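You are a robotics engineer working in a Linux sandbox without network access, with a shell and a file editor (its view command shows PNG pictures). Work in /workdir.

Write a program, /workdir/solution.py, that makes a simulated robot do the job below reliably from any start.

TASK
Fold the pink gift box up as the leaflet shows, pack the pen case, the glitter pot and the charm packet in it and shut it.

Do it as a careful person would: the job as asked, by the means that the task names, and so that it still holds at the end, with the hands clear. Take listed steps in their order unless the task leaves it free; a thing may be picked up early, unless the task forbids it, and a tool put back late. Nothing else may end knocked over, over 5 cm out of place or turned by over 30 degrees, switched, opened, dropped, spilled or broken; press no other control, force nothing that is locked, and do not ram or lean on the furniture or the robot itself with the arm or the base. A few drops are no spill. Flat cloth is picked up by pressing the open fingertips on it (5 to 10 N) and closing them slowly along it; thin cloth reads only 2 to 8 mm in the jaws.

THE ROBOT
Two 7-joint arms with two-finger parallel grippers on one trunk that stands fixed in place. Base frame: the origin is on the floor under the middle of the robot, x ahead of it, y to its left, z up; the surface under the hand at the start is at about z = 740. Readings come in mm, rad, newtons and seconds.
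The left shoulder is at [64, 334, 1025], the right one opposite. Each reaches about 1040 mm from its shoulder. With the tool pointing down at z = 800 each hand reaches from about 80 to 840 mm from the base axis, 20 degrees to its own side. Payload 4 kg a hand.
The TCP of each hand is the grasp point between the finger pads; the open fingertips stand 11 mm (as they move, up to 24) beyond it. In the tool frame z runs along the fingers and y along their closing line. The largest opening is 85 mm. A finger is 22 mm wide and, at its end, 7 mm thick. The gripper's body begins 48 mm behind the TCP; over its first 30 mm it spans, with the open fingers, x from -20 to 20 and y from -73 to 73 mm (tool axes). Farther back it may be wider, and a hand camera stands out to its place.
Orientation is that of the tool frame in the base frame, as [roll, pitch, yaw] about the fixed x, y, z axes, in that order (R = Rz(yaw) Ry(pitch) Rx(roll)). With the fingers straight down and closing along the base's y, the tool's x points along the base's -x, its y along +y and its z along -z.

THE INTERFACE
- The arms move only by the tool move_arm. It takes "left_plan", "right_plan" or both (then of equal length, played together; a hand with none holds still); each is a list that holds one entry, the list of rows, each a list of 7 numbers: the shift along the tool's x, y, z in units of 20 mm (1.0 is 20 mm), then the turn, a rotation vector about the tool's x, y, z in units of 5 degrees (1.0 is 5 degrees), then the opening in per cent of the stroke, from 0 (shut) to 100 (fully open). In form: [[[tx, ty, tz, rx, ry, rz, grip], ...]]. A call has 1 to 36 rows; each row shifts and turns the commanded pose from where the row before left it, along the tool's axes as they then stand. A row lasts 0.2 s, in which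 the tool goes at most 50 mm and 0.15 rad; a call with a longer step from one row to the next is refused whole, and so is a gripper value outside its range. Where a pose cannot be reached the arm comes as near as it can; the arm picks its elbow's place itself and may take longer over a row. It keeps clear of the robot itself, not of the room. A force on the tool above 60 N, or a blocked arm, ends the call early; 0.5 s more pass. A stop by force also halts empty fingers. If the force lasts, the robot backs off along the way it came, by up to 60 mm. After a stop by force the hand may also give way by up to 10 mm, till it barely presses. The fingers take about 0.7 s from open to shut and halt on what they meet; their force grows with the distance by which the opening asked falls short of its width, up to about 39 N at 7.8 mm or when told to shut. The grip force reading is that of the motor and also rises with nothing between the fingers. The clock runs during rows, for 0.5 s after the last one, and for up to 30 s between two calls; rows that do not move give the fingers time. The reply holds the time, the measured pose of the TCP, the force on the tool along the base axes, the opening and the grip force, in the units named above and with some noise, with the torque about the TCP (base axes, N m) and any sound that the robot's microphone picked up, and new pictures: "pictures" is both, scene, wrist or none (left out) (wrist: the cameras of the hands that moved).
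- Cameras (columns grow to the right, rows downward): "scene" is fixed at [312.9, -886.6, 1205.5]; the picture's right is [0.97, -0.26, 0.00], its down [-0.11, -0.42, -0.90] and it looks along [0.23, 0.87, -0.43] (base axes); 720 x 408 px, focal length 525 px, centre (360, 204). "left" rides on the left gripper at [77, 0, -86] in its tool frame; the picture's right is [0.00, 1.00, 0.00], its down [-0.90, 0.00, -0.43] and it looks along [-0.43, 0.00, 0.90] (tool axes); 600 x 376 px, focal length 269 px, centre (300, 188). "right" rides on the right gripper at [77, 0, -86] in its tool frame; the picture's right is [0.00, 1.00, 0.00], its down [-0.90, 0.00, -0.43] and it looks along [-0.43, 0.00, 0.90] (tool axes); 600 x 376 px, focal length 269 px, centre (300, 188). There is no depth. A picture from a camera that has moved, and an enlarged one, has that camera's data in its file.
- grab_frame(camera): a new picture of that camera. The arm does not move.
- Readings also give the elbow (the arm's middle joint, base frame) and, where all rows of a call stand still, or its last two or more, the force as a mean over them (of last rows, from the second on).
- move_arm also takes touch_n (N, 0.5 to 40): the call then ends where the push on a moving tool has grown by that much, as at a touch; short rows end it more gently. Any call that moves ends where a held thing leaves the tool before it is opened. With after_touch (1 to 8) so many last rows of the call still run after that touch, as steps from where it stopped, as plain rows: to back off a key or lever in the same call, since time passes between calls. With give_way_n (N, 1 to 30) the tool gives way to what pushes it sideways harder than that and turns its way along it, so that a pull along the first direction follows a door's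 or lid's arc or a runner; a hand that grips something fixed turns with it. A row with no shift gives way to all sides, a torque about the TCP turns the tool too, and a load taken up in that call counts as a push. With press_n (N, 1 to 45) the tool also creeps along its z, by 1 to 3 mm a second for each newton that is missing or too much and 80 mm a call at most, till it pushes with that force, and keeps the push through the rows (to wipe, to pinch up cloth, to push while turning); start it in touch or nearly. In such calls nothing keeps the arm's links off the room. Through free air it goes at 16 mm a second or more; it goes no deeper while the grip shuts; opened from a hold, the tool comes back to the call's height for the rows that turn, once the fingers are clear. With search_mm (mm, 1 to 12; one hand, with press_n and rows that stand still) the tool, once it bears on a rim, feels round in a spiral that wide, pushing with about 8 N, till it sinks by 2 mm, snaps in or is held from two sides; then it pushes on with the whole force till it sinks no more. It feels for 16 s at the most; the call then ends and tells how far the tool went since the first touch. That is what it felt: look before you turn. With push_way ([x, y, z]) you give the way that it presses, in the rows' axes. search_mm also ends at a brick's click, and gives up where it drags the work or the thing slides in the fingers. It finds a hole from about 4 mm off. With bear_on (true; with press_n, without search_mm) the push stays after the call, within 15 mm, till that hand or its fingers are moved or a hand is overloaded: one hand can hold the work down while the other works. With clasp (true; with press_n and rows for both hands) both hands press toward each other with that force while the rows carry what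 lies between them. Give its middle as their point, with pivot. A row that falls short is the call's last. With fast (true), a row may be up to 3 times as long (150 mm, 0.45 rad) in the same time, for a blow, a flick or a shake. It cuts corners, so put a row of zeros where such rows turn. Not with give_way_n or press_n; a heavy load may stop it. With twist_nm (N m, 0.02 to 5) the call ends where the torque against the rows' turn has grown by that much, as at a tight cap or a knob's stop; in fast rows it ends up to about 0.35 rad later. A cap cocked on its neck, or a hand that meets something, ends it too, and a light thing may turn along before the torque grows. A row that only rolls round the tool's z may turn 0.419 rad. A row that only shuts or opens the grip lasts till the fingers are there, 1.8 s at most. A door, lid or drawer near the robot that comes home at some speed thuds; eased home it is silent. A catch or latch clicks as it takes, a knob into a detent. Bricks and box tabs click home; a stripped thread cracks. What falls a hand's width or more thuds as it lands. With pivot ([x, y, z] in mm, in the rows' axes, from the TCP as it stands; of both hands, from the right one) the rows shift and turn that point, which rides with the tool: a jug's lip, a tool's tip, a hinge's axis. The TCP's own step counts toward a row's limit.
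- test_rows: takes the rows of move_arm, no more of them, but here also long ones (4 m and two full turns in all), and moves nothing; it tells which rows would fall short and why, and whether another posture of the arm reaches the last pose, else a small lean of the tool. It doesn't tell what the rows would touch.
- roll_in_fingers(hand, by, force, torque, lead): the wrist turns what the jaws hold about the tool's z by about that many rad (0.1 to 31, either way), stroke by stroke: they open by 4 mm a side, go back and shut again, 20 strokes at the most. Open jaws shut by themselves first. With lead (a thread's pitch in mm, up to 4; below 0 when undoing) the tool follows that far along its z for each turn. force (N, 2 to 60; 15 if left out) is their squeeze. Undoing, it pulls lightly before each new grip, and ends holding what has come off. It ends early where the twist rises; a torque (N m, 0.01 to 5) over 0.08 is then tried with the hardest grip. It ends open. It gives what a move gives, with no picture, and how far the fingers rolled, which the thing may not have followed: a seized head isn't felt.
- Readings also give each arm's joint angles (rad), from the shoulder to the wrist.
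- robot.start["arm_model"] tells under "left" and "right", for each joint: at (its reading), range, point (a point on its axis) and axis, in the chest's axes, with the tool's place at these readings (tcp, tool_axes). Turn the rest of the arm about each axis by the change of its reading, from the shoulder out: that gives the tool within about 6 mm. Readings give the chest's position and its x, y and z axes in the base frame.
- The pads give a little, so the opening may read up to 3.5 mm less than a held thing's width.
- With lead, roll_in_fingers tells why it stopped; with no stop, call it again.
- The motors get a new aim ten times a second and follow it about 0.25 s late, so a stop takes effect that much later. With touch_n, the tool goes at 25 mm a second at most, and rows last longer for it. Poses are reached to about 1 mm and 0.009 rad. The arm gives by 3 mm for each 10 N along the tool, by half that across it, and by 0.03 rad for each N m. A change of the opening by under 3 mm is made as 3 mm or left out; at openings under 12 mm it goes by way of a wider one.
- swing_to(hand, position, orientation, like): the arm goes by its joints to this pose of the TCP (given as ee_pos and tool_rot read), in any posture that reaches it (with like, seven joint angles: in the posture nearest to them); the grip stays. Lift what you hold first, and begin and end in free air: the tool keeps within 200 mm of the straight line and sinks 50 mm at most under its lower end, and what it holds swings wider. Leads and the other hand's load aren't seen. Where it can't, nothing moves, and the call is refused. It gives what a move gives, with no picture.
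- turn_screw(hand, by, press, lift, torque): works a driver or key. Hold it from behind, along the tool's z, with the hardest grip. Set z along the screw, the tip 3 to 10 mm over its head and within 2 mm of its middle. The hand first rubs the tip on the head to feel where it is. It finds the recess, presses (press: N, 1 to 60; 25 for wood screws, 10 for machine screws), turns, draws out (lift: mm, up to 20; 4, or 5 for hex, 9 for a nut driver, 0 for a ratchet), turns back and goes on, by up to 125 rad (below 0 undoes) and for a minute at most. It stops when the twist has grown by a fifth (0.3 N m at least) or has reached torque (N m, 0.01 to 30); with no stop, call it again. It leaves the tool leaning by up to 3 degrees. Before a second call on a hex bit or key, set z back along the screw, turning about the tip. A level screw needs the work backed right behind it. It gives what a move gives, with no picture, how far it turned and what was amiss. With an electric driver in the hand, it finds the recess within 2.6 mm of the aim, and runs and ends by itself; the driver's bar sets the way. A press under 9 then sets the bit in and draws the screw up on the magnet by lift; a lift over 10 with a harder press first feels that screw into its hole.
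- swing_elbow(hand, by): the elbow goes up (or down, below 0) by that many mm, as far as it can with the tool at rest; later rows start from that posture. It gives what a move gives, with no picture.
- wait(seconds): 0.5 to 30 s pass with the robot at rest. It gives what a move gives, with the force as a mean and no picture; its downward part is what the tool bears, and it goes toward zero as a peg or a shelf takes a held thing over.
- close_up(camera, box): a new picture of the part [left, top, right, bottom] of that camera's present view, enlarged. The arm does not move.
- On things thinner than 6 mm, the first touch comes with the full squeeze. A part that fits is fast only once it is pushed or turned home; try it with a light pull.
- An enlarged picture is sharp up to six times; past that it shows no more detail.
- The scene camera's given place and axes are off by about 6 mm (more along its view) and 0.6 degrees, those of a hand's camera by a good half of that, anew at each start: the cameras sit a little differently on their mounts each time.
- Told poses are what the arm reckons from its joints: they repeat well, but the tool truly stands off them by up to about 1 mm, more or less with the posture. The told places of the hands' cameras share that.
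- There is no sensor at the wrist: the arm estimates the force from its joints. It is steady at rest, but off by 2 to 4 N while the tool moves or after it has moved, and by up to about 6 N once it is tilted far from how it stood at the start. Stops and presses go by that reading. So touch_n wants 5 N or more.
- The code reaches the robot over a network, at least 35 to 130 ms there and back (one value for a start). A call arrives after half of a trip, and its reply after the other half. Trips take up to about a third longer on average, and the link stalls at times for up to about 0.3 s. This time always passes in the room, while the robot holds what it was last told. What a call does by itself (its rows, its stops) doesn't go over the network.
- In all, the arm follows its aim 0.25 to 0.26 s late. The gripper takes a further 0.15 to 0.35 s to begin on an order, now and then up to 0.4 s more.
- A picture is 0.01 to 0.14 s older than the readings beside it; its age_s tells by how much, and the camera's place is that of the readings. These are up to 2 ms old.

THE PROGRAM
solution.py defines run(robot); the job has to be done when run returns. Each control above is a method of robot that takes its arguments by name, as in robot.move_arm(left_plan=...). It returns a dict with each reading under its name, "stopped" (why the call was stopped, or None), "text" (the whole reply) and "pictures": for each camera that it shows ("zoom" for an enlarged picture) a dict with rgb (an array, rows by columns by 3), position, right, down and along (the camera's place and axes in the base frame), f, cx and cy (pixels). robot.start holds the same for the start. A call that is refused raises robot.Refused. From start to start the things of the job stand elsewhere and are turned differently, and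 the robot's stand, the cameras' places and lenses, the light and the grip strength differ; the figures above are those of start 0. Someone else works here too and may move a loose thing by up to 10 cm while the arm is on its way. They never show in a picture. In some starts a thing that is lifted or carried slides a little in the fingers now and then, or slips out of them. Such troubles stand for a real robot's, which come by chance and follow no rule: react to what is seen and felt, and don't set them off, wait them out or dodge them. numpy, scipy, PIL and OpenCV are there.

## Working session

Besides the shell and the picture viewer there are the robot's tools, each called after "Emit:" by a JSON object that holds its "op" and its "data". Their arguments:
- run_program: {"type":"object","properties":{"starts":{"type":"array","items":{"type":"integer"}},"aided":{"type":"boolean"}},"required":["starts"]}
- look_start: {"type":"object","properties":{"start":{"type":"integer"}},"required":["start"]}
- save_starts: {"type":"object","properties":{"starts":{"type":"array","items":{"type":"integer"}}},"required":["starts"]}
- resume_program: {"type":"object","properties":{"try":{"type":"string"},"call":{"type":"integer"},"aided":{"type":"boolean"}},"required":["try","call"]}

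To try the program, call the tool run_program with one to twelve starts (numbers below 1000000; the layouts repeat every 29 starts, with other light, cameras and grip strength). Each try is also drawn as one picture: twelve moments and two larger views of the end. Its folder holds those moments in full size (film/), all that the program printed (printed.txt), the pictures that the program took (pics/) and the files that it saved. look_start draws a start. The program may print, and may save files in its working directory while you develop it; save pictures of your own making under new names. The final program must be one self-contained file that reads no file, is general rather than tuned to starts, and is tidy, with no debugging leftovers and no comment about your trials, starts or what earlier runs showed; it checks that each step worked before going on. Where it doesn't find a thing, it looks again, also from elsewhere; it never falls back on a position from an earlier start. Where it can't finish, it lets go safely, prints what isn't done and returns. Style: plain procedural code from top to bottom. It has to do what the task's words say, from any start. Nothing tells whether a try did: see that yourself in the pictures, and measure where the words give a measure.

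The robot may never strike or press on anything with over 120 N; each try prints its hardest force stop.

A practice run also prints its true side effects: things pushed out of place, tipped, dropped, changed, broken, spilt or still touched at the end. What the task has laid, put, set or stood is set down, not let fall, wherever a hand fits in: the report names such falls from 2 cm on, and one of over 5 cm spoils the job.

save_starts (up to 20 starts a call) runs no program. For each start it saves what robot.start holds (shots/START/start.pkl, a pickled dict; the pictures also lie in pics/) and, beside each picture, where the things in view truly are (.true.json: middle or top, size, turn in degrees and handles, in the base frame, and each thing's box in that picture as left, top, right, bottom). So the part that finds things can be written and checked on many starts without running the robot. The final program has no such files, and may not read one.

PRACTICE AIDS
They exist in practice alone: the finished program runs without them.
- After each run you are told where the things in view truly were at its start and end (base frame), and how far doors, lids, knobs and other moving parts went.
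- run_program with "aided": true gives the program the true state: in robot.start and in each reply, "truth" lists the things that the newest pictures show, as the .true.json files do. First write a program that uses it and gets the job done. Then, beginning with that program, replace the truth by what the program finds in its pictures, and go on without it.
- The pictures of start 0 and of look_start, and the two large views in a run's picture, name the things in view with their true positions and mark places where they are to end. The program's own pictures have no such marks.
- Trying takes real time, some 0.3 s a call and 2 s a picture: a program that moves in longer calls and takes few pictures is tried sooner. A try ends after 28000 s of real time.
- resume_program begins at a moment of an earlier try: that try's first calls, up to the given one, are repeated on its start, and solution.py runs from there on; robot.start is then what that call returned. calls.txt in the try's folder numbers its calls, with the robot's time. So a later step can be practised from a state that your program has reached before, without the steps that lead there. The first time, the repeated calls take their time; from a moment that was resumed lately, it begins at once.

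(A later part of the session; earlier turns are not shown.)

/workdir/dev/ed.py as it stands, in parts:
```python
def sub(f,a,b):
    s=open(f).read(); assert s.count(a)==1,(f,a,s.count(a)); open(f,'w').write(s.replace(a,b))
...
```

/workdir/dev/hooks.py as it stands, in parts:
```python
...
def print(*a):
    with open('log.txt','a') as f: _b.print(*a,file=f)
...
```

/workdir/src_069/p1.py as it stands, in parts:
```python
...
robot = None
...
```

```bash
cd /workdir && sed -n 330,660p src/p4.py; cat src/p5.py
```

```text
    """Crease the hand's wing of the lid till it stands, and perhaps the flap, which is left springy."""
    wing = f"{NAME[hand]} lid wing"
    hold(-hand, [190, -hand * 25, CARD], outward(-hand, 20), 40, 170)
    way_in = [(210, hand * 145, 130), (210, hand * 145, 70)]
    done = set_crease(hand, wing, 210 * U, 40.3, outward(hand), way_in, 162, 10, 86)
    if with_flap:
        way_in = [(260, hand * 170, 130), (320, hand * 170, 70)]
        done &= set_crease(hand, "lid flap", hand * 20 * V, 39.5, tool(U, hand * V, 10), way_in, 100, 5, 50)
    doubts.append({wing: range(0, 111, 3)})
    finish_holding(hand, 130)
    return done and box[wing] >= 86


def on_wing(hand, lean, angle, slope, width=0.0):
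    """The pose with the fingers astride the hand's wing, for the back wall's angle and the lid's slope."""
    point = [76.5 + 48 * cos(angle) + 70 * cos(slope) - 32 * sin(slope), hand * 86.7,
             1.4 + 48 * sin(angle) + 70 * sin(slope) + 32 * cos(slope)]
    return place(box, point), tool(U, U, lean - slope), width


def lift_lid():
    """Lift the lid by a wing, which breaks the crease of the back wall and spares the lid's own."""
    angle = box.get("back wall", 0.0)
    stages = np.linspace([angle, angle + box.get("lid", 0.0)], [78, 65.5], 21)
    hand, lean = min(((hand, lean) for hand in BOTH for lean in (4, 14, 24)),
                     key=lambda way: max(posture(way[0], on_wing(*way, *stage))[1] for stage in stages[::20]))
    hold(-hand, [-10, -hand * 30, CARD], outward(-hand, 20), 25, 120)
    doubts.append({"back wall": range(0, 70, 3), "lid": range(0, 60, 10)})
    travel(hand, tip([160, hand * 86.7, 130], tool(U), width=45))
    position, axes, _ = on_wing(hand, lean, *stages[0])
    come_down(hand, (position - 55 * axes[:, 2], axes, 45), (position, axes, 45))
    move(hand, [shifted(hand, width=0)], still=3)
    if opening(hand) < 1:
        raise Trouble("the wing is not in the fingers")
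    move(hand, [on_wing(hand, lean, *stage) for stage in stages[1:]], step=15)
    wait(6)
    move(hand, [shifted(hand, width=45)], still=4)
    move(hand, [shifted(hand, [-15, 0, 60]), (place(box, [120, hand * 150, 230]), tool(U), 45)])
    box.update({"back wall": 26.0, "lid": 0.0})
    finish_holding(hand, 100)
    return box["back wall"] >= 14


def behind_lid(hand, u, v, angle):
    """The pose with the fingers' side at (u, v), as high as the lid's far part when it stands at that angle."""
    return tip([u, v, max(190 * sin(angle) - 25, 10)], tool(U, hand * V, 10), x=-11)


def lid_arc(hand, start, end):
    return [behind_lid(hand, 76.5 + 190 * cos(angle), 0, angle)
            for angle in np.linspace(start, end, 2 + int(abs(end - start) / 6))]


def push_lid_up(hand, top):
    """Bring the fingers in from the side, behind the lid and its flap, and push the lid up to that angle."""
    start = box["back wall"]
    behind = np.vstack(box_solids({**box, "lid flap": 45}))[:, 0].max() + 21
    travel(hand, behind_lid(hand, 220, hand * 190, 90))
    move(hand, [behind_lid(hand, behind, hand * 170, start)])
    come_down(hand, behind_lid(hand, behind, hand * 100, start), behind_lid(hand, behind, 0, start))
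    move(hand, lid_arc(hand, start + 3, top), step=15)


def hold_rim(hand):
    """Hold the box by the front wall's outer rim, where the hand is out of the lid's way."""
    hold(hand, [-81, 0, 47], tool(-U, -U, 20), 22, 80)


def stand_back_wall():
    """Push the lid and the back wall past upright, so that they stay raised by themselves."""
    hand = near_hand()
    hold_rim(-hand)
    doubts.append({"back wall": range(0, 100, 2)})
    push_lid_up(hand, 98)
    wait(8)
    move(hand, lid_arc(hand, 90, 40), step=30)
    move(hand, [behind_lid(hand, 250, v, 42) for v in (0, hand * 170)] + [behind_lid(hand, 220, hand * 190, 90)])
    box["back wall"] = 44.0
    finish_holding(hand, 80)
    return box["back wall"] >= 30


# ---------------------------------------------------------------- packing

def floor_room(points):
    """How far all the points keep within the part of the floor that the lid's wings and flap leave free."""
    return np.min([67.5, 83.5] - np.abs(local(box, points)[:, :2] - [4.5, 0]))


def grip_turn(name, hand):
    """The heading for the camera and the lean toward it with which the hand best takes the item."""
    state = items[name]
    length, width, _ = ITEMS[name][1].max(axis=0)
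    between = 15 if len(ITEMS[name][1]) > 8 else 180 if length > width else 90
    turns = (state["yaw"] + np.arange(0, 360, between) + 180) % 360 - 180
    ease = -hand * 60 if length > width else 0

    def awkwardness(choice):
        camera, lean = choice
        centre = place(state, [0, 0, 4])
        fingers = [centre + side * (width + 12) * heading(camera + 90) for side in BOTH]
        space = min(*np.sign(past_walls(centre)) * past_walls(fingers) - 4, room(fingers, name))
        way = heading(camera - box["yaw"])
        strain = posture(hand, tip(local(box, centre), tool(way, way, lean)))[1]
        return max(26 - space, 0) + abs(camera - ease) / 30 + abs(lean) / 5 + 200 * strain

    return min(((camera, lean) for camera in turns if abs(camera - ease) <= 100 for lean in (0, 18, -18)),
               key=awkwardness)


def gripping(point, camera, lean, width):
    """The pose with the fingers' lowest corner as high as the point, and their middle over it."""
    way = heading(camera - box["yaw"])
    return tip(point + 11 * abs(sin(lean)) * Z, tool(way, way, lean), width=width)


def pick(name, hand):
    """Look at the item from close by and grip it. Gives the tool's lean."""
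    width = 2 * ITEMS[name][1][:, 1].max()

    def over(height, gap):
        return gripping(local(box, place(items[name], height * Z)), camera, lean, gap)

    for _ in range(4):
        camera, lean = grip_turn(name, hand)
        travel(hand, over(150, STROKE))
        views = take_views([hand])
        move(hand, [over(65, STROKE)], still=1)
        views += take_views([hand])
        found = spot_item(name, items[name], 80, views)
        if found and np.hypot(found["x"] - items[name]["x"], found["y"] - items[name]["y"]) < 12:
            break
        move(hand, [over(200, STROKE)], still=1)
        find_item(name, take_views([hand]))
    else:
        raise Trouble(f"the {name} does not keep its place")
    if len(ITEMS[name][1]) == 8:
        camera += (found["yaw"] - camera + 45) % 90 - 45
    items[name] = found
    gap = width + (22 if past_walls(place(found, [0, 0, 0])) > width / 2 + 40 else 9)
    move(hand, [over(60, gap)], still=3)
    move(hand, [over(5, gap)], touch_n=10)
    move(hand, [(*over(5, width)[:2], 10)], still=4)
    if not holds(hand) or opening(hand) > width + 4:
        raise Trouble(f"the {name} is not in the fingers")
    return lean


def holds(hand):
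    return opening(hand) > aim[hand][2] + 4


def set_down(hand, pose):
    """Lower what is held till it bears, and let go of it there, unless it met something higher up."""
    try:
        move(hand, [pose], touch_n=8)
    except Trouble:
        if holds(hand) and aim[hand][0][2] - pose[0][2] > 14:
            raise
    if holds(hand):
        move(hand, [shifted(hand, width=opening(hand) + 10)], still=4)
    move(hand, [shifted(hand, 70 * Z)], step=15)


def free_spot(name, hand):
    """The (u, v) and the camera's heading, near the usual ones, at which the item and the fingers fit in."""
    length, width, _ = ITEMS[name][1].max(axis=0)
    body = [(along, across, 0) for along in np.linspace(-length, length, 9) for across in np.linspace(-width, width, 4)]
    fingers = [(along, side * (width + 17), 0) for along in (-11, 11) for side in BOTH]

    def awkwardness(choice):
        u, v, camera = choice
        own, beside = (place(box, points @ turn(Z, camera).T + [u, v, 0]) for points in (body, fingers))
        space = min(room(own, name), room(beside, name), floor_room(own), floor_room(beside) + 9)
        return 30 * max(4 - space, 0) + np.hypot(u - usual[0], v - usual[1]) + abs(camera) / 3

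    usual = SPOTS[name]
    spots = usual + np.mgrid[-90:91:6, -96:97:6].reshape(2, -1).T
    cameras = (-hand * 90,) if length > width else (0, -hand * 90)
    return min(((u, v, camera) for u, v in spots if max(abs(u), abs(v)) < 60 for camera in cameras), key=awkwardness)


def carry_in(name, hand, lean):
    """Carry the gripped item in from the side and set it on the box's floor. Where that fails, it is put back."""
    *spot, camera = free_spot(name, hand)
    origin, width = aim[hand], opening(hand)

    def at(u, v, height):
        return *gripping(np.array([u, v, 5 + height]), box["yaw"] + camera, lean, width)[:2], origin[2]

    def carry_to(pose):
        if holds(hand):
            way.append(pose)
            move(hand, [pose], step=25, still=1)
            items[name] = {"x": pose[0][0], "y": pose[0][1], "yaw": box["yaw"] + camera}

    way, start = [], items[name]
    v = local(box, origin[0])[1]
    try:
        carry_to(shifted(hand, 68 * Z))
        if abs(v) > 90:
            carry_to(shifted(hand, hand * max(190 - abs(v), 0) * V))
            carry_to(at(20, hand * 190, 68))
            look([-hand], 0, 200)
        carry_to(at(*spot, 68))
        if holds(hand):
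            set_down(hand, at(*spot, CARD - 1.5))
    except Trouble:
        if holds(hand):
            move(hand, way[::-1], step=25)
            set_down(hand, origin)
            items[name] = start
        raise


def pack(name):
    """Put one item on the box's floor, and see where it lies, as it may have slipped on the way."""
    hand = LEFT if items[name]["y"] > box["y"] else RIGHT
    go_to_look([-hand], 0, 200)
    carry_in(name, hand, pick(name, hand))
    views = take_views([hand])
    rise(hand, 200)
    views += take_views([hand])
    if not locate_box(views[1:] + take_views([-hand])):
        look(BOTH, 0)
    find_item(name, views)
    return floor_room(place(items[name], ITEMS[name][1])) > 0


# ---------------------------------------------------------------- shutting

def on_lid(hand, slope):
    """The pose with the shut fingertips on the lid's outside when it has that slope, the back wall upright."""
    share = np.clip((slope - 95) / 30, 0, 1)
    point = [76.5 + 108 * cos(slope) + 1.4 * sin(slope), 0, 49.4 + 108 * sin(slope) - 1.4 * cos(slope)]
    axes = tool(heading(hand * 90 * share), (1 - share) * hand * V + share * U, 10 + 16 * share)
    return against(point, np.array([-sin(slope), 0, cos(slope)]), axes)


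def astride_hinge(hand, slope, u, width=72):
    """The pose with one open finger on the lid at that slope and the other at u, behind the back wall."""
    lean = min(26, 188 - slope)
    reach = width + 7 * (slope + lean < 180)
    up = 49.4 - (1.4 + reach * sin(180 - slope - lean) - (u - 76.5) * sin(slope)) / cos(slope)
    return tip([u, 0, up], tool(hand * V, U, lean), y=hand * width / 2, width=width)


def before_flap(u, up):
    """The pose with the fingertips' corner that faces the flap at that place."""
    return tip([u, 0, up], tool(-U, -U, 12), x=-11)


def behind_wall(hand, angle, share=0.0):
    """The pose with one open finger behind the back wall at that angle, the other swung that share over the lid."""
    axes = tool(heading(hand * 90 * share), U - 0.7 * (1 - share) * hand * V, (30 - 4 * share) * angle / 90)
    point = [76.5 + 41 * cos(angle), -hand * 11, 41 * sin(angle) + 11 * share ** 2]
    return tip(point, axes, x=-11, y=hand * 36, width=72)


def swing_by_lid(hand):
    """Push the lid over, which stands the back wall up, and open the fingers astride its hinge."""
    push_lid_up(hand, 89)
    move(hand, [on_lid(hand, slope) for slope in np.linspace(95, 128, 14)], step=15, still=1)
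    move(hand, [astride_hinge(hand, 128, 19 + 0.9 * width, width) for width in range(8, 73, 8)], still=2)
    move(hand, [astride_hinge(hand, slope, 84) for slope in np.linspace(130, 141, 6)], step=10, still=1)
    return 141


def swing_by_wall(hand):
    """The same for a lid that has sprung open, whose wings clear the ears only if the wall itself is pushed."""
    position, axes, width = behind_wall(hand, 30)
    above, middle, low = ((position + shift, axes, width) for shift in ([50, 0, 200], [35, 0, 50], [20, 0, 0]))
    travel(hand, above)
    come_down(hand, middle, low)
    move(hand, [behind_wall(hand, angle) for angle in np.linspace(30, 94, 17)], step=8, still=1)
    move(hand, [behind_wall(hand, 91, share) for share in np.linspace(0, 1, 22)], still=1)
    return 153


def swing_lid_over(rear):
    """Bring the lid of the held box nearly down, while the holding hand makes way and goes before the flap."""
    hold_rim(-rear)
    doubts.extend([{"back wall": range(10, 91, 10), "lid": range(0, 97, 6)}, {"lid flap": range(48, 91, 6)}])
    reached = swing_by_lid(rear) if box["lid"] < 24 else swing_by_wall(rear)
    ease_off(-rear)
    move(-rear, [shifted(-rear, [-22, 0, 3]), before_flap(-108, 105)], step=10)
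    move(rear, [astride_hinge(rear, slope, 84) for slope in np.linspace(reached + 2, 160, 9)], step=6)
    move(rear, [astride_hinge(rear, 160, 79)], step=3, still=1)


def guide_lid(rear, stages):
    """Take both hands through stages, each a slope of the lid and a place for the fingers before the flap."""
    stages = np.vstack([np.linspace(start, end, 7)[1:] for start, end in zip(stages, stages[1:])])
    move_hands({rear: [astride_hinge(rear, slope, 79) for slope in stages[:, 0]],
                -rear: [before_flap(u, up) for u, up in stages[:, 1:]]}, still=2)


def tuck_flap(rear):
    """Fold the flap in and lower the lid, with the flap further in each time that its edge meets the wall's top."""
    move(-rear, [before_flap(-57.9 + 26 * cos(slope) + 1.4 * sin(slope), 98.3 + 26 * sin(slope) - 1.4 * cos(slope))
                 for slope in np.linspace(195, 277, 21)], step=10, still=2)
    rest = force(rear)
    for further in (0, 3, 6):
        stages = [(160, further - 56, 72), (167, further - 57.5, 54), (167, -66, 50), (174, -66, 50)]
        guide_lid(rear, stages)
        if force(rear)[2] - rest[2] < 7:
            return guide_lid(rear, [(174, -66, 50), (174, -71, 50), (182, -71, 50)])
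        guide_lid(rear, stages[::-1])
    raise Trouble("the lid does not go down")


def shut_lid():
    """Swing the lid over with one hand, tuck its flap behind the front wall with the other, press it home."""
    rear = near_hand()
    front, axes = -rear, tool(-U, -U, 12)
    go_to_look(BOTH, 80)
    swing_lid_over(rear)
    tuck_flap(rear)
    move(front, [shifted(front, [-4, 0, 20]), against([-52, 0, 70], -Z, axes)], step=10)
    move(front, [against([-52, 0, 49], -Z, axes)], step=3, still=2)
    wait(8)
    move(rear, [shifted(rear, shift) for shift in ([10, 0, 8], [45, 0, 20], [45, 0, 100])], step=10)
    rise(rear, 240)
    move(front, [against([-52, 0, 60], -Z, axes), against([-90, 0, 130], -Z, axes)], step=8)
    box.update({"back wall": 90.0, "lid": 90.0, "lid flap": 88.0})
    look(BOTH, 0)
    views = take_views(BOTH)
    showing = [name for name, state in items.items() if spot_item(name, state, 60, views)]
    return box["back wall"] + box["lid"] >= 174 and len(showing) < 2

# ---------------------------------------------------------------- the job

def attempt(what, step, *arguments):
    """Do a step, and do it again from a fresh look until its own check passes."""
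    for slack in (2.5, 1, 1, 1, 1):
        try:
            if step is not bring_home:
                bring_home(slack)
            if step(*arguments):
                return
            print(f"{what}: not right yet")
        except Trouble as trouble:
            print(f"{what}: {trouble}")
            clear_hands()
            look_round()
    raise Trouble(f"could not {what}")


def clear_hands():
    """Let go with both hands and lift them, as far as that can be done."""
    for hand in BOTH:
        try:
            let_go(hand)
            rise(hand, 240)
        except Trouble as trouble:
            print(f"the {NAME[hand]} hand could not be lifted clear: {trouble}")


def run(the_robot):
    global robot
    robot = the_robot
    note(robot.start)
    aim.update({hand: measured(hand) for hand in BOTH})
    try:
        views = survey()
        edge = table_edge(views)
        for name in ITEMS:
            find_item(name, views[2:])
        farthest = place(box, np.vstack(box_solids(box)))[:, 0].max()
        home.update(x=max(min(445, farthest - 310), edge + 195), y=clear_lane(box["y"]), yaw=0.0)
        attempt("set the blank square", bring_home)
        for hand in (RIGHT, LEFT):
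            attempt(f"stand the {NAME[hand]} side up", fold_side, hand)
        for hand in (RIGHT, LEFT):
            attempt(f"turn the {NAME[hand]} ears in", fold_ears, hand)
        attempt("fold the front wall", fold_front)
        home.update(x=max(min(415, farthest - 340), edge + 80))
        attempt("draw the box nearer", bring_home)
        hand = near_hand()
        attempt("crease one wing of the lid", fold_lid_panels, -hand, False)
        attempt("crease the other wing and the flap", fold_lid_panels, hand, True)
        attempt("lift the lid", lift_lid)
        attempt("stand the back wall up", stand_back_wall)
        for name in ITEMS:
            attempt(f"pack the {name}", pack, name)
        attempt("set the box square", bring_home)
        attempt("shut the lid", shut_lid)
    except Trouble as trouble:
        print(f"Not done: {trouble}")
        clear_hands()
```

```bash
cd /workdir && cat dev/hooks.py dev/truth.py dev/lg.sh && ls runs | tail -12 && nproc && free -g
```

```text
# ======== dev hooks
import pickle as _pk, time as _tm
np.set_printoptions(precision=1,suppress=True,linewidth=200)
_T={}; _N=[0]; _K={}
import builtins as _b
def print(*a):
    with open('log.txt','a') as f: _b.print(*a,file=f)
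def _truth(r):
    for e in r.get('truth',[]) or []: _T[e['name'].replace('pink gift box ','')]=e
_note=note
def note(reply):
    _truth(reply); _note(reply)
    for l in reply['text'].split('\n'):
        if l.startswith('heard') or 'held thing' in l or 'reach' in l or 'short' in l: print('   TEXT',l[:200])
def take_views(hands):
    out=[]
    for hand in hands:
        r=robot.grab_frame(camera=NAME[hand]); _truth(r); out.append(make_view(r['pictures'][NAME[hand]],hand)); out[-1]['pic']={**r['pictures'][NAME[hand]],'tool':measured(hand),'w':opening(hand)}
    return out
def _save(kind,views,**k):
    _N[0]+=1
    _pk.dump(dict(kind=kind,pics=[({**v['pic'],'rgb':cv2.imencode('.png',v['pic']['rgb'])[1]},v['hand']) for v in views if 'pic' in v],box=dict(box),mount={h:m.copy() for h,m in mount.items()},T=dict(_T),**k),open(f'v{_N[0]:03d}.pkl','wb'))
_short=lambda k:''.join(w[0] for w in k.split()).upper() if ' ' in k else k
_fit_box=fit_box
def fit_box(views,calibrate=False):
    _save('box',views,calibrate=calibrate); ok=_fit_box(views,calibrate); tb=true_box(_T) if _T else None
    s=f"  v{_N[0]} t={reading['t']:.0f} n={len(views)} {'ok' if ok else 'BAD'} ({box['x']:.0f},{box['y']:.0f},{box['yaw']:.1f})"
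    if tb:
        s+=' err '+str(np.array([box[k]-tb[k] for k in('x','y','yaw')]))
    for k in PANELS:
        now=(box.get(k,0),tb.get(k,0) if tb else 0)
        if max(abs(np.array(now)-_K.get(k,(0,0))))>2.5: s+=f" {_short(k)}={now[0]:.0f}"+(f"/{now[1]:.0f}" if tb else ''); _K[k]=now
    print(s)
    if calibrate: print('   warmth',np.round(list(warmth.values()),2).tolist(),'mount',mount[1].round(2).tolist(),mount[-1].round(2).tolist())
    return ok
_spot=spot_item
def spot_item(name,near,reach,views):
    _save('item',views,name=name,near=near,reach=reach); r=_spot(name,near,reach,views)
    s=f"  v{_N[0]} {name} "+(f"({r['x']:.0f},{r['y']:.0f},{r['yaw']:.0f})" if r else 'NONE')
    if r and name in _T: t=_T[name]; s+=f" err {r['x']-t['centre'][0]:.1f} {r['y']-t['centre'][1]:.1f} {(r['yaw']-t['yaw']+45)%90-45:.1f} z={t['centre'][2]:.0f} tilt={t['tilt']}"
    print(s); return r
def _wrap(n,show=False):
    f=globals()[n]
    def g(*a,**k):
        r=f(*a,**k)
        if show: print(f'   {n} ->',np.round(r,1))
        else: print(f"   {n} done t={reading['t']:.0f}",_angles(),'w',opening(1),opening(-1))
        return r
    globals()[n]=g
_A={}
def _angles():
    ch={_short(k):e['now'] for k,e in _T.items() if 'now' in e and abs(e['now']-_A.get(_short(k),0))>2}; _A.update(ch); return ch
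for n in('bite','table_edge','clear_lane'): _wrap(n,True)
for n in('raise_front','roll_inner_wall','press_tabs'): _wrap(n)
_ch=clear_hands
def clear_hands():
    _snap('trouble'); _ch()
_attempt=attempt
def attempt(what,step,*a):
    _pk.dump(dict(warmth=warmth,aim=aim,box=box,home=home,mount=mount,items=items,doubts=doubts,t=reading['t'],clicks=reading.get('clicks',0)),open(f"state_{what.replace(' ','_')}.pkl",'wb'))
    print('==',what,f"t={reading['t']:.1f}",[round(float(x)) if not isinstance(x,str) else x for x in a]); _attempt(what,step,*a)
# scene snapshots and true state during chosen steps
_W=[None,0]
def _snap(tag):
    r=robot.grab_frame(camera='scene'); p=r['pictures']['scene']; T={}
    for e in r.get('truth',[]) or []: T[e['name'].replace('pink gift box ','')]=e
    _T.update(T); _W[1]+=1
    c=project(make_view(p),place(box,[[20,0,70]]))[0].astype(int); im=np.pad(p['rgb'],((150,150),(150,150),(0,0)))[c[1]+150-85:c[1]+150+65,c[0]+150-110:c[0]+150+110]
    cv2.imwrite(f's{_W[1]:02d}.png',cv2.resize(im[...,::-1],None,fx=1.8,fy=1.8,interpolation=cv2.INTER_CUBIC))
    b=T.get('pink gift box'); pos=(*(local(box,b['centre'])[:2]).round(0),round(b['yaw']+90-box['yaw'])) if b else ''
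    if all(k in _T for k in('back wall','lid','lid flap')) and _T['lid']['now']>30:
        a=np.cumsum([_T[k]['now'] for k in('back wall','lid','lid flap')]); pos=(*pos,'slopes',a.round(0),'tip',(np.array([76.5,1.4])+np.array([48,143,39.5])@np.c_[cos(a),sin(a)]).round(1))
    print(f"   s{_W[1]} {tag} t={reading['t']:.0f}",*pos,_angles(),'F',force(1).round(0),force(-1).round(0),'w',*[f"{opening(h):.1f}/{reading[NAME[h]+'_grip_force']:.0f}" for h in BOTH if aim[h][2]<80 and opening(h)>1])
import sys as _sys
_mh=move_hands
def move_hands(paths,**k):
    f=_sys._getframe(1)
    if f.f_code.co_name=='move': f=f.f_back
    try: _mh(paths,**k)
    finally:
        if f.f_code.co_name in _SNAP: _snap(f'{f.f_code.co_name}:{f.f_lineno-f.f_code.co_firstlineno}')
_SNAP=()
_pick=pick
def pick(name,hand):
    r=_pick(name,hand); print('   gripped',name,round(opening(hand),1),'lean',r); return r
def true_box(T):
    ref={'left side':(0,91.6),'right side':(0,-91.6),'front wall':(-76.7,0),'back wall':(76.5,0)}
    A=[ref[k] for k in ref if k in T]; B=[T[k]['pivot'][:2] for k in ref if k in T]
    if 'pink gift box' not in T: return None
    b=T['pink gift box']; A.append((0,0)); B.append(b['centre'][:2])
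    if 'lid' in T and 'back wall' in T: A.append((76.5+48.1*np.cos(np.radians(T['back wall']['now'])),0)); B.append(T['lid']['pivot'][:2])
    if 'lid flap' in T and abs(T.get('lid',{}).get('now',9))<3 and abs(T.get('back wall',{}).get('now',9))<3: A.append((267.5,0)); B.append(T['lid flap']['pivot'][:2])
    A=np.array(A,float); B=np.array(B,float); a=A-A.mean(0); c=B-B.mean(0)
    yaw=np.arctan2(np.sum(a[:,0]*c[:,1]-a[:,1]*c[:,0]),np.sum(a*c)) if len(A)>2 else np.radians(b['yaw']+90)
    R=np.array([[np.cos(yaw),-np.sin(yaw)],[np.sin(yaw),np.cos(yaw)]]); o=B.mean(0)-R@A.mean(0)
    return {'x':o[0],'y':o[1],'yaw':np.degrees(yaw),**{k:T[k]['now'] for k in PANELS if k in T}}
# lg.sh run-prefix [grep pattern]
for d in /workdir/runs/$1*; do echo "#### $(basename $d)"; if [ -n "$2" ]; then grep -E "$2" $d/log.txt; else cat $d/log.txt; fi | cut -c1-200; done
061_start188
061_start72
061_start91
061_start99
062_start117
063_start117
064_start117
065_start117
066_start117
067_start117
068_start117
069_start117
2
               total        used        free      shared  buff/cache   available
Mem:               3           0           3           0           0           3
Swap:              0           0           0
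```

```bash
cd /workdir && python3 - <<'E'
exec(open('/workdir/dev/ed.py').read())
sub(p5,'''    except Trouble as trouble:
        print(f"Not done: {trouble}")''','''    except (Trouble, robot.Refused) as trouble:
        print(f"Not done: {trouble}")''')
E
bash dev/mk.sh && tail -5 src/p5.py
```

```text
        attempt("set the box square", bring_home)
        attempt("shut the lid", shut_lid)
    except (Trouble, robot.Refused) as trouble:
        print(f"Not done: {trouble}")
        clear_hands()
```

Emit:
{"op": "run_program", "data": {"starts": [87,88,89,90,92,93,94,95,96,97,98,101], "aided": true}}

```text
start 87: the program ran to its end; ended at 1071 s after 450 calls; force stops 0; side effects: none; picture: runs/070_start87/film.png
truly, at the start (base frame, mm): pink gift box middle [453.0, -145.0, 741.0], turned -104.0 degrees; pen case middle [521.0, 144.0, 749.0], turned -24.0 degrees; pink gift box inside top [455.0, -145.0, 743.0], turned -104.0 degrees; glitter pot middle [384.0, -390.0, 750.0], turned -68.0 degrees; charm packet middle [494.0, -411.0, 749.0], turned -113.0 degrees; pink gift box left side middle [482.0, -33.0, 741.0], turned to 0.0 degrees (shut 90.0, open 0.0); pink gift box left back ear middle [579.0, -58.0, 741.0], turned to 0.0 degrees (shut 90.0, open 0.0); pink gift box right back ear middle [522.0, -282.0, 741.0], turned to 0.0 degrees (shut 90.0, open 0.0); pink gift box right side middle [424.0, -257.0, 741.0], turned to 0.0 degrees (shut 90.0, open 0.0); pink gift box left front ear middle [382.0, -8.0, 741.0], turned to -0.0 degrees (shut 90.0, open 0.0); pink gift box left lid wing middle [672.0, -92.0, 741.0], turned to 0.0 degrees (shut 90.0, open 0.0); pink gift box back wall middle [551.0, -170.0,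 741.0], turned to -0.0 degrees (shut 90.0, open 0.0); pink gift box right front ear middle [325.0, -231.0, 741.0], turned to -0.0 degrees (shut 90.0, open 0.0); pink gift box right lid wing middle [620.0, -296.0, 741.0], turned to 0.0 degrees (shut 90.0, open 0.0); pink gift box lid middle [643.0, -194.0, 741.0], turned to 0.0 degrees (shut 90.0, open 0.0); pink gift box front wall middle [355.0, -120.0, 741.0], turned to -0.0 degrees (shut 90.0, open 0.0)
truly, at the end (base frame, mm): pink gift box middle [416.0, -157.0, 741.0], turned -91.0 degrees; pink gift box left lid wing middle [422.0, -70.0, 768.0], turned to 89.9 degrees (shut 90.0, open 0.0); pink gift box right lid wing middle [420.0, -243.0, 768.0], turned to 93.7 degrees (shut 90.0, open 0.0); pink gift box left side middle [418.0, -66.0, 766.0], turned to 91.0 degrees (shut 90.0, open 0.0); pink gift box right side middle [415.0, -248.0, 766.0], turned to 91.4 degrees (shut 90.0, open 0.0); pink gift box lid middle [423.0, -157.0, 786.0], turned to 94.8 degrees (shut 90.0, open 0.0); pink gift box wall top middle [343.0, -156.0, 789.0], turned to 91.8 degrees (shut 90.0, open 0.0); pink gift box inner wall middle [347.0, -156.0, 766.0], turned to 87.3 degrees (shut 90.0, open 0.0); pink gift box lid flap middle [351.0, -156.0, 764.0], turned to 84.8 degrees (shut 90.0, open 0.0); pink gift box front wall middle [340.0, -156.0, 766.0], turned to 89.4 degrees (shut 90.0, open 0.0); pink gift box back wall middle [494.0, -158.0, 766.0], turned to 87.6 degrees (shut 90.0, open 0.0)
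truly, parts that move: pink gift box left side turns from 90 (shut) to 0 (open) degrees: 0 at the start, -0.1 to 160.7 on the way, 91 at the end; pink gift box left back ear turns from 90 (shut) to 0 (open) degrees: 0 at the start, -78.1 to 158.1 on the way, 90.6 at the end; pink gift box right back ear turns from 90 (shut) to 0 (open) degrees: 0 at the start, -78.8 to 159.6 on the way, 91 at the end; pink gift box right side turns from 90 (shut) to 0 (open) degrees: 0 at the start, -0.1 to 160.9 on the way, 91.4 at the end; pink gift box left front ear turns from 90 (shut) to 0 (open) degrees: -0 at the start, -78.2 to 159.6 on the way, 89.6 at the end; pink gift box left lid wing turns from 90 (shut) to 0 (open) degrees: 0 at the start, 0 to 159.2 on the way, 89.9 at the end; pink gift box back wall turns from 90 (shut) to 0 (open) degrees: -0 at the start, -0.7 to 90.6 on the way, 87.6 at the end; pink gift box right front ear turns from 90 (shut) to 0 (open) degrees: -0 at the start, -78.9 to 161.9 on the way, 89.6 at the end

start 88: the program ran to its end; ended at 1069 s after 446 calls; force stops 0; side effects: none; picture: runs/070_start88/film.png
truly, at the start (base frame, mm): pink gift box middle [554.0, -119.0, 741.0], turned -126.0 degrees; pen case middle [566.0, 242.0, 749.0], turned 111.0 degrees; pink gift box inside top [556.0, -120.0, 743.0], turned -126.0 degrees; glitter pot middle [425.0, -336.0, 750.0], turned -88.0 degrees; charm packet middle [525.0, -341.0, 749.0], turned -82.0 degrees; pink gift box inner wall middle [429.0, -28.0, 741.0], turned to 0.0 degrees (shut 90.0, open 0.0); pink gift box wall top middle [450.0, -44.0, 741.0], turned to -0.0 degrees (shut 90.0, open 0.0); pink gift box front wall middle [473.0, -60.0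, 741.0], turned to -0.0 degrees (shut 90.0, open 0.0); pink gift box right side middle [487.0, -213.0, 741.0], turned to 0.0 degrees (shut 90.0, open 0.0); pink gift box right back ear middle [568.0, -271.0, 741.0], turned to 0.0 degrees (shut 90.0, open 0.0); pink gift box left front ear middle [539.0, 35.0, 741.0], turned to -0.0 degrees (shut 90.0, open 0.0); pink gift box right front ear middle [404.0, -153.0, 741.0], turned to -0.0 degrees (shut 90.0, open 0.0); pink gift box right lid wing middle [655.0, -321.0, 741.0], turned to 0.0 degrees (shut 90.0, open 0.0); pink gift box back wall middle [636.0, -178.0, 741.0], turned to -0.0 degrees (shut 90.0, open 0.0); pink gift box left side middle [622.0, -25.0, 741.0], turned to 0.0 degrees (shut 90.0, open 0.0); pink gift box lid middle [714.0, -234.0, 741.0], turned to 0.0 degrees (shut 90.0, open 0.0)
truly, at the end (base frame, mm): pink gift box left lid wing middle [420.0, -31.0, 769.0], turned to 90.1 degrees (shut 90.0, open 0.0); pink gift box right lid wing middle [418.0, -204.0, 769.0], turned to 93.0 degrees (shut 90.0, open 0.0); pink gift box left side middle [415.0, -27.0, 766.0], turned to 90.9 degrees (shut 90.0, open 0.0); pink gift box right side middle [414.0, -209.0, 766.0], turned to 90.9 degrees (shut 90.0, open 0.0); pink gift box lid middle [422.0, -118.0, 787.0], turned to 94.0 degrees (shut 90.0, open 0.0); pink gift box wall top middle [341.0, -118.0, 789.0], turned to 92.3 degrees (shut 90.0, open 0.0); pink gift box lid flap middle [349.0, -118.0, 766.0], turned to 85.6 degrees (shut 90.0, open 0.0); pink gift box inner wall middle [345.0, -118.0, 766.0], turned to 86.9 degrees (shut 90.0, open 0.0); pink gift box back wall middle [492.0, -119.0, 766.0], turned to 87.5 degrees (shut 90.0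, open 0.0); pink gift box front wall middle [338.0, -118.0, 766.0], turned to 89.4 degrees (shut 90.0, open 0.0)
truly, parts that move: pink gift box inner wall turns from 90 (shut) to 0 (open) degrees: 0 at the start, -0.1 to 104.7 on the way, 86.9 at the end; pink gift box wall top turns from 90 (shut) to 0 (open) degrees: -0 at the start, -0 to 97.9 on the way, 92.3 at the end; pink gift box front wall turns from 90 (shut) to 0 (open) degrees: -0 at the start, -0 to 90.8 on the way, 89.4 at the end; pink gift box right side turns from 90 (shut) to 0 (open) degrees: 0 at the start, -0.1 to 160.8 on the way, 90.9 at the end; pink gift box right back ear turns from 90 (shut) to 0 (open) degrees: 0 at the start, -78.5 to 159.3 on the way, 90.7 at the end; pink gift box left front ear turns from 90 (shut) to 0 (open) degrees: -0 at the start, -77 to 161.7 on the way, 89.6 at the end; pink gift box right front ear turns from 90 (shut) to 0 (open) degrees: -0 at the start, -78.6 to 160.6 on the way, 89.6 at the end; pink gift box right lid wing turns from 90 (shut) to 0 (open) degrees: 0 at the start, 0 to 156.1 on the way, 93 at the end

start 89: the program ran to its end; ended at 1029 s after 438 calls; force stops 0; side effects: none; picture: runs/070_start89/film.png
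truly, at the start (base frame, mm): pink gift box middle [547.0, -166.0, 741.0], turned -60.0 degrees; pen case middle [506.0, 144.0, 749.0], turned -78.0 degrees; pink gift box inside top [548.0, -165.0, 743.0], turned -60.0 degrees; glitter pot middle [423.0, -399.0, 750.0], turned -92.0 degrees; charm packet middle [538.0, -403.0, 749.0], turned -88.0 degrees; pink gift box right front ear middle [516.0, -318.0, 741.0], turned to -0.0 degrees (shut 90.0, open 0.0); pink gift box left side middle [489.0, -66.0, 741.0], turned to 0.0 degrees (shut 90.0, open 0.0); pink gift box left front ear middle [400.0, -118.0, 741.0], turned to -0.0 degrees (shut 90.0, open 0.0); pink gift box right side middle [605.0, -266.0, 741.0], turned to 0.0 degrees (shut 90.0, open 0.0); pink gift box left back ear middle [576.0, -16.0, 741.0], turned to 0.0 degrees (shut 90.0, open 0.0); pink gift box inner wall middle [412.0, -244.0, 741.0], turned to 0.0 degrees (shut 90.0, open 0.0); pink gift box wall top middle [436.0, -230.0, 741.0], turned to -0.0 degrees (shut 90.0, open 0.0); pink gift box front wall middle [460.0, -217.0, 741.0], turned to -0.0 degrees (shut 90.0, open 0.0); pink gift box right back ear middle [691.0, -216.0, 741.0], turned to 0.0 degrees (shut 90.0, open 0.0); pink gift box left lid wing middle [667.0, 25.0, 741.0], turned to 0.0 degrees (shut 90.0, open 0.0); pink gift box back wall middle [634.0, -116.0, 741.0], turned to -0.0 degrees (shut 90.0, open 0.0)
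truly, at the end (base frame, mm): pink gift box right lid wing middle [419.0, -250.0, 769.0], turned to 93.1 degrees (shut 90.0, open 0.0); pink gift box left lid wing middle [422.0, -78.0, 769.0], turned to 90.2 degrees (shut 90.0, open 0.0); pink gift box right side middle [415.0, -255.0, 766.0], turned to 91.4 degrees (shut 90.0, open 0.0); pink gift box left side middle [417.0, -73.0, 766.0], turned to 91.4 degrees (shut 90.0, open 0.0); pink gift box lid middle [423.0, -164.0, 788.0], turned to 94.0 degrees (shut 90.0, open 0.0); pink gift box wall top middle [343.0, -163.0, 789.0], turned to 92.4 degrees (shut 90.0, open 0.0); pink gift box lid flap middle [351.0, -163.0, 766.0], turned to 85.7 degrees (shut 90.0, open 0.0); pink gift box inner wall middle [346.0, -163.0, 766.0], turned to 86.8 degrees (shut 90.0, open 0.0); pink gift box back wall middle [494.0, -166.0, 766.0], turned to 87.5 degrees (shut 90.0, open 0.0); pink gift box front wall middle [339.0, -163.0, 766.0], turned to 89.4 degrees (shut 90.0, open 0.0)
truly, parts that move: pink gift box right front ear turns from 90 (shut) to 0 (open) degrees: -0 at the start, -78.1 to 162 on the way, 89.6 at the end; pink gift box left side turns from 90 (shut) to 0 (open) degrees: 0 at the start, -0.1 to 160.2 on the way, 91.4 at the end; pink gift box left front ear turns from 90 (shut) to 0 (open) degrees: -0 at the start, -76.8 to 161.4 on the way, 89.6 at the end; pink gift box right side turns from 90 (shut) to 0 (open) degrees: 0 at the start, -0.1 to 160.7 on the way, 91.4 at the end; pink gift box left back ear turns from 90 (shut) to 0 (open) degrees: 0 at the start, -76.7 to 158.2 on the way, 90.6 at the end; pink gift box inner wall turns from 90 (shut) to 0 (open) degrees: 0 at the start, 0 to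 107.8 on the way, 86.8 at the end; pink gift box wall top turns from 90 (shut) to 0 (open) degrees: -0 at the start, -0 to 98 on the way, 92.4 at the end; pink gift box front wall turns from 90 (shut) to 0 (open) degrees: -0 at the start, -0 to 91.3 on the way, 89.4 at the end

start 90: the program ran to its end; ended at 1072 s after 442 calls; force stops 0; side effects: none; picture: runs/070_start90/film.png
truly, at the start (base frame, mm): pink gift box middle [399.0, -90.0, 741.0], turned -84.0 degrees; pen case middle [470.0, 241.0, 749.0], turned 104.0 degrees; pink gift box inside top [401.0, -90.0, 743.0], turned -84.0 degrees; glitter pot middle [359.0, -302.0, 750.0], turned -95.0 degrees; charm packet middle [428.0, -294.0, 749.0], turned -98.0 degrees; pink gift box left back ear middle [486.0, 36.0, 741.0], turned to 0.0 degrees (shut 90.0, open 0.0); pink gift box right side middle [412.0, -205.0, 741.0], turned to 0.0 degrees (shut 90.0, open 0.0); pink gift box right back ear middle [512.0, -194.0, 741.0], turned to 0.0 degrees (shut 90.0, open 0.0); pink gift box left side middle [387.0, 25.0, 741.0], turned to 0.0 degrees (shut 90.0, open 0.0); pink gift box left lid wing middle [586.0, 36.0, 741.0], turned to 0.0 degrees (shut 90.0, open 0.0); pink gift box right front ear middle [310.0, -216.0, 741.0], turned to -0.0 degrees (shut 90.0, open 0.0); pink gift box right lid wing middle [609.0, -173.0, 741.0], turned to 0.0 degrees (shut 90.0, open 0.0); pink gift box left front ear middle [285.0, 14.0, 741.0], turned to -0.0 degrees (shut 90.0, open 0.0); pink gift box back wall middle [500.0, -79.0, 741.0], turned to -0.0 degrees (shut 90.0, open 0.0); pink gift box lid middle [594.0, -69.0, 741.0], turned to 0.0 degrees (shut 90.0, open 0.0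); pink gift box front wall middle [299.0, -101.0, 741.0], turned to -0.0 degrees (shut 90.0, open 0.0)
truly, at the end (base frame, mm): pink gift box right lid wing middle [373.0, -153.0, 769.0], turned to 95.5 degrees (shut 90.0, open 0.0); pink gift box left lid wing middle [374.0, 19.0, 769.0], turned to 89.9 degrees (shut 90.0, open 0.0); pink gift box right side middle [368.0, -159.0, 766.0], turned to 91.1 degrees (shut 90.0, open 0.0); pink gift box left side middle [369.0, 23.0, 766.0], turned to 91.0 degrees (shut 90.0, open 0.0); pink gift box lid middle [376.0, -68.0, 788.0], turned to 93.9 degrees (shut 90.0, open 0.0); pink gift box wall top middle [295.0, -67.0, 789.0], turned to 92.9 degrees (shut 90.0, open 0.0); pink gift box lid flap middle [304.0, -67.0, 766.0], turned to 85.8 degrees (shut 90.0, open 0.0); pink gift box inner wall middle [299.0, -67.0, 766.0], turned to 86.3 degrees (shut 90.0, open 0.0); pink gift box back wall middle [446.0, -68.0, 766.0], turned to 87.6 degrees (shut 90.0, open 0.0); pink gift box front wall middle [292.0, -67.0, 766.0], turned to 89.4 degrees (shut 90.0, open 0.0)
truly, parts that move: pink gift box left back ear turns from 90 (shut) to 0 (open) degrees: 0 at the start, -77.8 to 158.2 on the way, 90.8 at the end; pink gift box right side turns from 90 (shut) to 0 (open) degrees: 0 at the start, -0.1 to 161.1 on the way, 91.1 at the end; pink gift box right back ear turns from 90 (shut) to 0 (open) degrees: 0 at the start, -78.9 to 157.8 on the way, 91 at the end; pink gift box left side turns from 90 (shut) to 0 (open) degrees: 0 at the start, -0.1 to 160.6 on the way, 91 at the end; pink gift box left lid wing turns from 90 (shut) to 0 (open) degrees: 0 at the start, 0 to 155.8 on the way, 89.9 at the end;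 pink gift box right front ear turns from 90 (shut) to 0 (open) degrees: -0 at the start, -78.9 to 160.2 on the way, 89.6 at the end; pink gift box right lid wing turns from 90 (shut) to 0 (open) degrees: 0 at the start, 0 to 160.3 on the way, 95.5 at the end; pink gift box left front ear turns from 90 (shut) to 0 (open) degrees: -0 at the start, -77.9 to 160.6 on the way, 89.6 at the end

start 92: the program ran to its end; ended at 1110 s after 472 calls; force stops 1, the hardest at 60 N; side effects: none; picture: runs/070_start92/film.png
truly, at the start (base frame, mm): pink gift box middle [438.0, 44.0, 741.0], turned -78.0 degrees; pen case middle [439.0, 346.0, 749.0], turned -63.0 degrees; pink gift box inside top [440.0, 45.0, 743.0], turned -78.0 degrees; glitter pot middle [320.0, -188.0, 750.0], turned -91.0 degrees; charm packet middle [454.0, -182.0, 749.0], turned -114.0 degrees; pink gift box left back ear middle [512.0, 178.0, 741.0], turned to 0.0 degrees (shut 90.0, open 0.0); pink gift box left side middle [414.0, 157.0, 741.0], turned to 0.0 degrees (shut 90.0, open 0.0); pink gift box left lid wing middle [611.0, 189.0, 741.0], turned to 0.0 degrees (shut 90.0, open 0.0); pink gift box back wall middle [537.0, 65.0, 741.0], turned to -0.0 degrees (shut 90.0, open 0.0); pink gift box lid middle [630.0, 85.0, 741.0], turned to 0.0 degrees (shut 90.0, open 0.0); pink gift box left front ear middle [314.0, 136.0, 741.0], turned to -0.0 degrees (shut 90.0, open 0.0); pink gift box lid flap middle [719.0, 105.0, 741.0], turned to 0.0 degrees (shut 90.0, open 0.0); pink gift box front wall middle [340.0, 23.0, 741.0], turned to -0.0 degrees (shut 90.0, open 0.0); pink gift box right side middle [463.0, -69.0, 741.0], turned to 0.0 degrees (shut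 90.0, open 0.0); pink gift box right back ear middle [561.0, -48.0, 741.0], turned to 0.0 degrees (shut 90.0, open 0.0); pink gift box right front ear middle [362.0, -90.0, 741.0], turned to -0.0 degrees (shut 90.0, open 0.0)
truly, at the end (base frame, mm): pink gift box right lid wing middle [418.0, -38.0, 769.0], turned to 90.1 degrees (shut 90.0, open 0.0); pink gift box left lid wing middle [417.0, 134.0, 769.0], turned to 93.5 degrees (shut 90.0, open 0.0); pink gift box right side middle [414.0, -43.0, 766.0], turned to 89.8 degrees (shut 90.0, open 0.0); pink gift box left side middle [412.0, 140.0, 766.0], turned to 90.9 degrees (shut 90.0, open 0.0); pink gift box lid middle [420.0, 49.0, 788.0], turned to 93.9 degrees (shut 90.0, open 0.0); pink gift box wall top middle [339.0, 48.0, 789.0], turned to 91.7 degrees (shut 90.0, open 0.0); pink gift box lid flap middle [348.0, 48.0, 766.0], turned to 85.8 degrees (shut 90.0, open 0.0); pink gift box inner wall middle [343.0, 48.0, 766.0], turned to 87.4 degrees (shut 90.0, open 0.0); pink gift box back wall middle [491.0, 49.0, 766.0], turned to 87.5 degrees (shut 90.0, open 0.0); pink gift box front wall middle [336.0, 48.0, 766.0], turned to 89.4 degrees (shut 90.0, open 0.0)
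truly, parts that move: pink gift box left back ear turns from 90 (shut) to 0 (open) degrees: 0 at the start, -78.9 to 158.1 on the way, 90.8 at the end; pink gift box left side turns from 90 (shut) to 0 (open) degrees: 0 at the start, -0.1 to 160.9 on the way, 90.9 at the end; pink gift box left lid wing turns from 90 (shut) to 0 (open) degrees: 0 at the start, 0 to 156.9 on the way, 93.5 at the end; pink gift box back wall turns from 90 (shut) to 0 (open) degrees: -0 at the start, -0.4 to 90.6 on the way, 87.5 at the end; pink gift box lid turns from 90 (shut) to 0 (open) degrees: 0 at the start, -4.2 to 93.9 on the way, 93.9 at the end; pink gift box left front ear turns from 90 (shut) to 0 (open) degrees: -0 at the start, -78.9 to 161.3 on the way, 89.6 at the end; pink gift box lid flap turns from 90 (shut) to 0 (open) degrees: 0 at the start, 0 to 106.1 on the way, 85.8 at the end; pink gift box front wall turns from 90 (shut) to 0 (open) degrees: -0 at the start, -0.2 to 91.6 on the way, 89.4 at the end

start 93: the program ran to its end; ended at 1073 s after 441 calls; force stops 0; side effects: none; picture: runs/070_start93/film.png
truly, at the start (base frame, mm): pink gift box middle [594.0, 44.0, 741.0], turned -114.0 degrees; pen case middle [573.0, 338.0, 749.0], turned -44.0 degrees; pink gift box inside top [595.0, 43.0, 743.0], turned -114.0 degrees; glitter pot middle [467.0, -228.0, 750.0], turned -118.0 degrees; charm packet middle [594.0, -262.0, 749.0], turned -88.0 degrees; pink gift box left front ear middle [546.0, 191.0, 741.0], turned to -0.0 degrees (shut 90.0, open 0.0); pink gift box wall top middle [476.0, 95.0, 741.0], turned to -0.0 degrees (shut 90.0, open 0.0); pink gift box front wall middle [501.0, 84.0, 741.0], turned to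 -0.0 degrees (shut 90.0, open 0.0); pink gift box inner wall middle [451.0, 106.0, 741.0], turned to 0.0 degrees (shut 90.0, open 0.0); pink gift box left side middle [640.0, 150.0, 741.0], turned to 0.0 degrees (shut 90.0, open 0.0); pink gift box right front ear middle [453.0, -21.0, 741.0], turned to -0.0 degrees (shut 90.0, open 0.0); pink gift box left back ear middle [732.0, 110.0, 741.0], turned to 0.0 degrees (shut 90.0, open 0.0); pink gift box right side middle [547.0, -62.0, 741.0], turned to 0.0 degrees (shut 90.0, open 0.0); pink gift box back wall middle [686.0, 4.0, 741.0], turned to -0.0 degrees (shut 90.0, open 0.0); pink gift box right back ear middle [639.0, -102.0, 741.0], turned to 0.0 degrees (shut 90.0, open 0.0); pink gift box right lid wing middle [734.0, -132.0, 741.0], turned to 0.0 degrees (shut 90.0, open 0.0)
truly, at the end (base frame, mm): pink gift box left lid wing middle [428.0, 130.0, 769.0], turned to 93.7 degrees (shut 90.0, open 0.0); pink gift box right lid wing middle [429.0, -43.0, 769.0], turned to 90.5 degrees (shut 90.0, open 0.0); pink gift box left side middle [424.0, 135.0, 766.0], turned to 91.3 degrees (shut 90.0, open 0.0); pink gift box right side middle [425.0, -47.0, 766.0], turned to 91.4 degrees (shut 90.0, open 0.0); pink gift box lid middle [431.0, 44.0, 787.0], turned to 94.0 degrees (shut 90.0, open 0.0); pink gift box wall top middle [351.0, 43.0, 789.0], turned to 91.9 degrees (shut 90.0, open 0.0); pink gift box inner wall middle [355.0, 43.0, 766.0], turned to 87.2 degrees (shut 90.0, open 0.0); pink gift box back wall middle [502.0, 44.0, 766.0], turned to 87.6 degrees (shut 90.0, open 0.0); pink gift box front wall middle [347.0, 43.0, 766.0], turned to 89.4 degrees (shut 90.0, open 0.0)
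truly, parts that move: pink gift box left front ear turns from 90 (shut) to 0 (open) degrees: -0 at the start, -77.6 to 159.3 on the way, 89.6 at the end; pink gift box wall top turns from 90 (shut) to 0 (open) degrees: -0 at the start, -0 to 98 on the way, 91.9 at the end; pink gift box front wall turns from 90 (shut) to 0 (open) degrees: -0 at the start, -0 to 90.7 on the way, 89.4 at the end; pink gift box inner wall turns from 90 (shut) to 0 (open) degrees: 0 at the start, -0.2 to 109.4 on the way, 87.2 at the end; pink gift box left side turns from 90 (shut) to 0 (open) degrees: 0 at the start, -0.2 to 160.5 on the way, 91.3 at the end; pink gift box right front ear turns from 90 (shut) to 0 (open) degrees: -0 at the start, -77.1 to 159.1 on the way, 89.6 at the end; pink gift box left back ear turns from 90 (shut) to 0 (open) degrees: 0 at the start, -77.5 to 158.3 on the way, 91 at the end; pink gift box right side turns from 90 (shut) to 0 (open) degrees: 0 at the start, -0.1 to 160.4 on the way, 91.4 at the end

start 94: the program ran to its end; ended at 1055 s after 438 calls; force stops 0; side effects: none; picture: runs/070_start94/film.png
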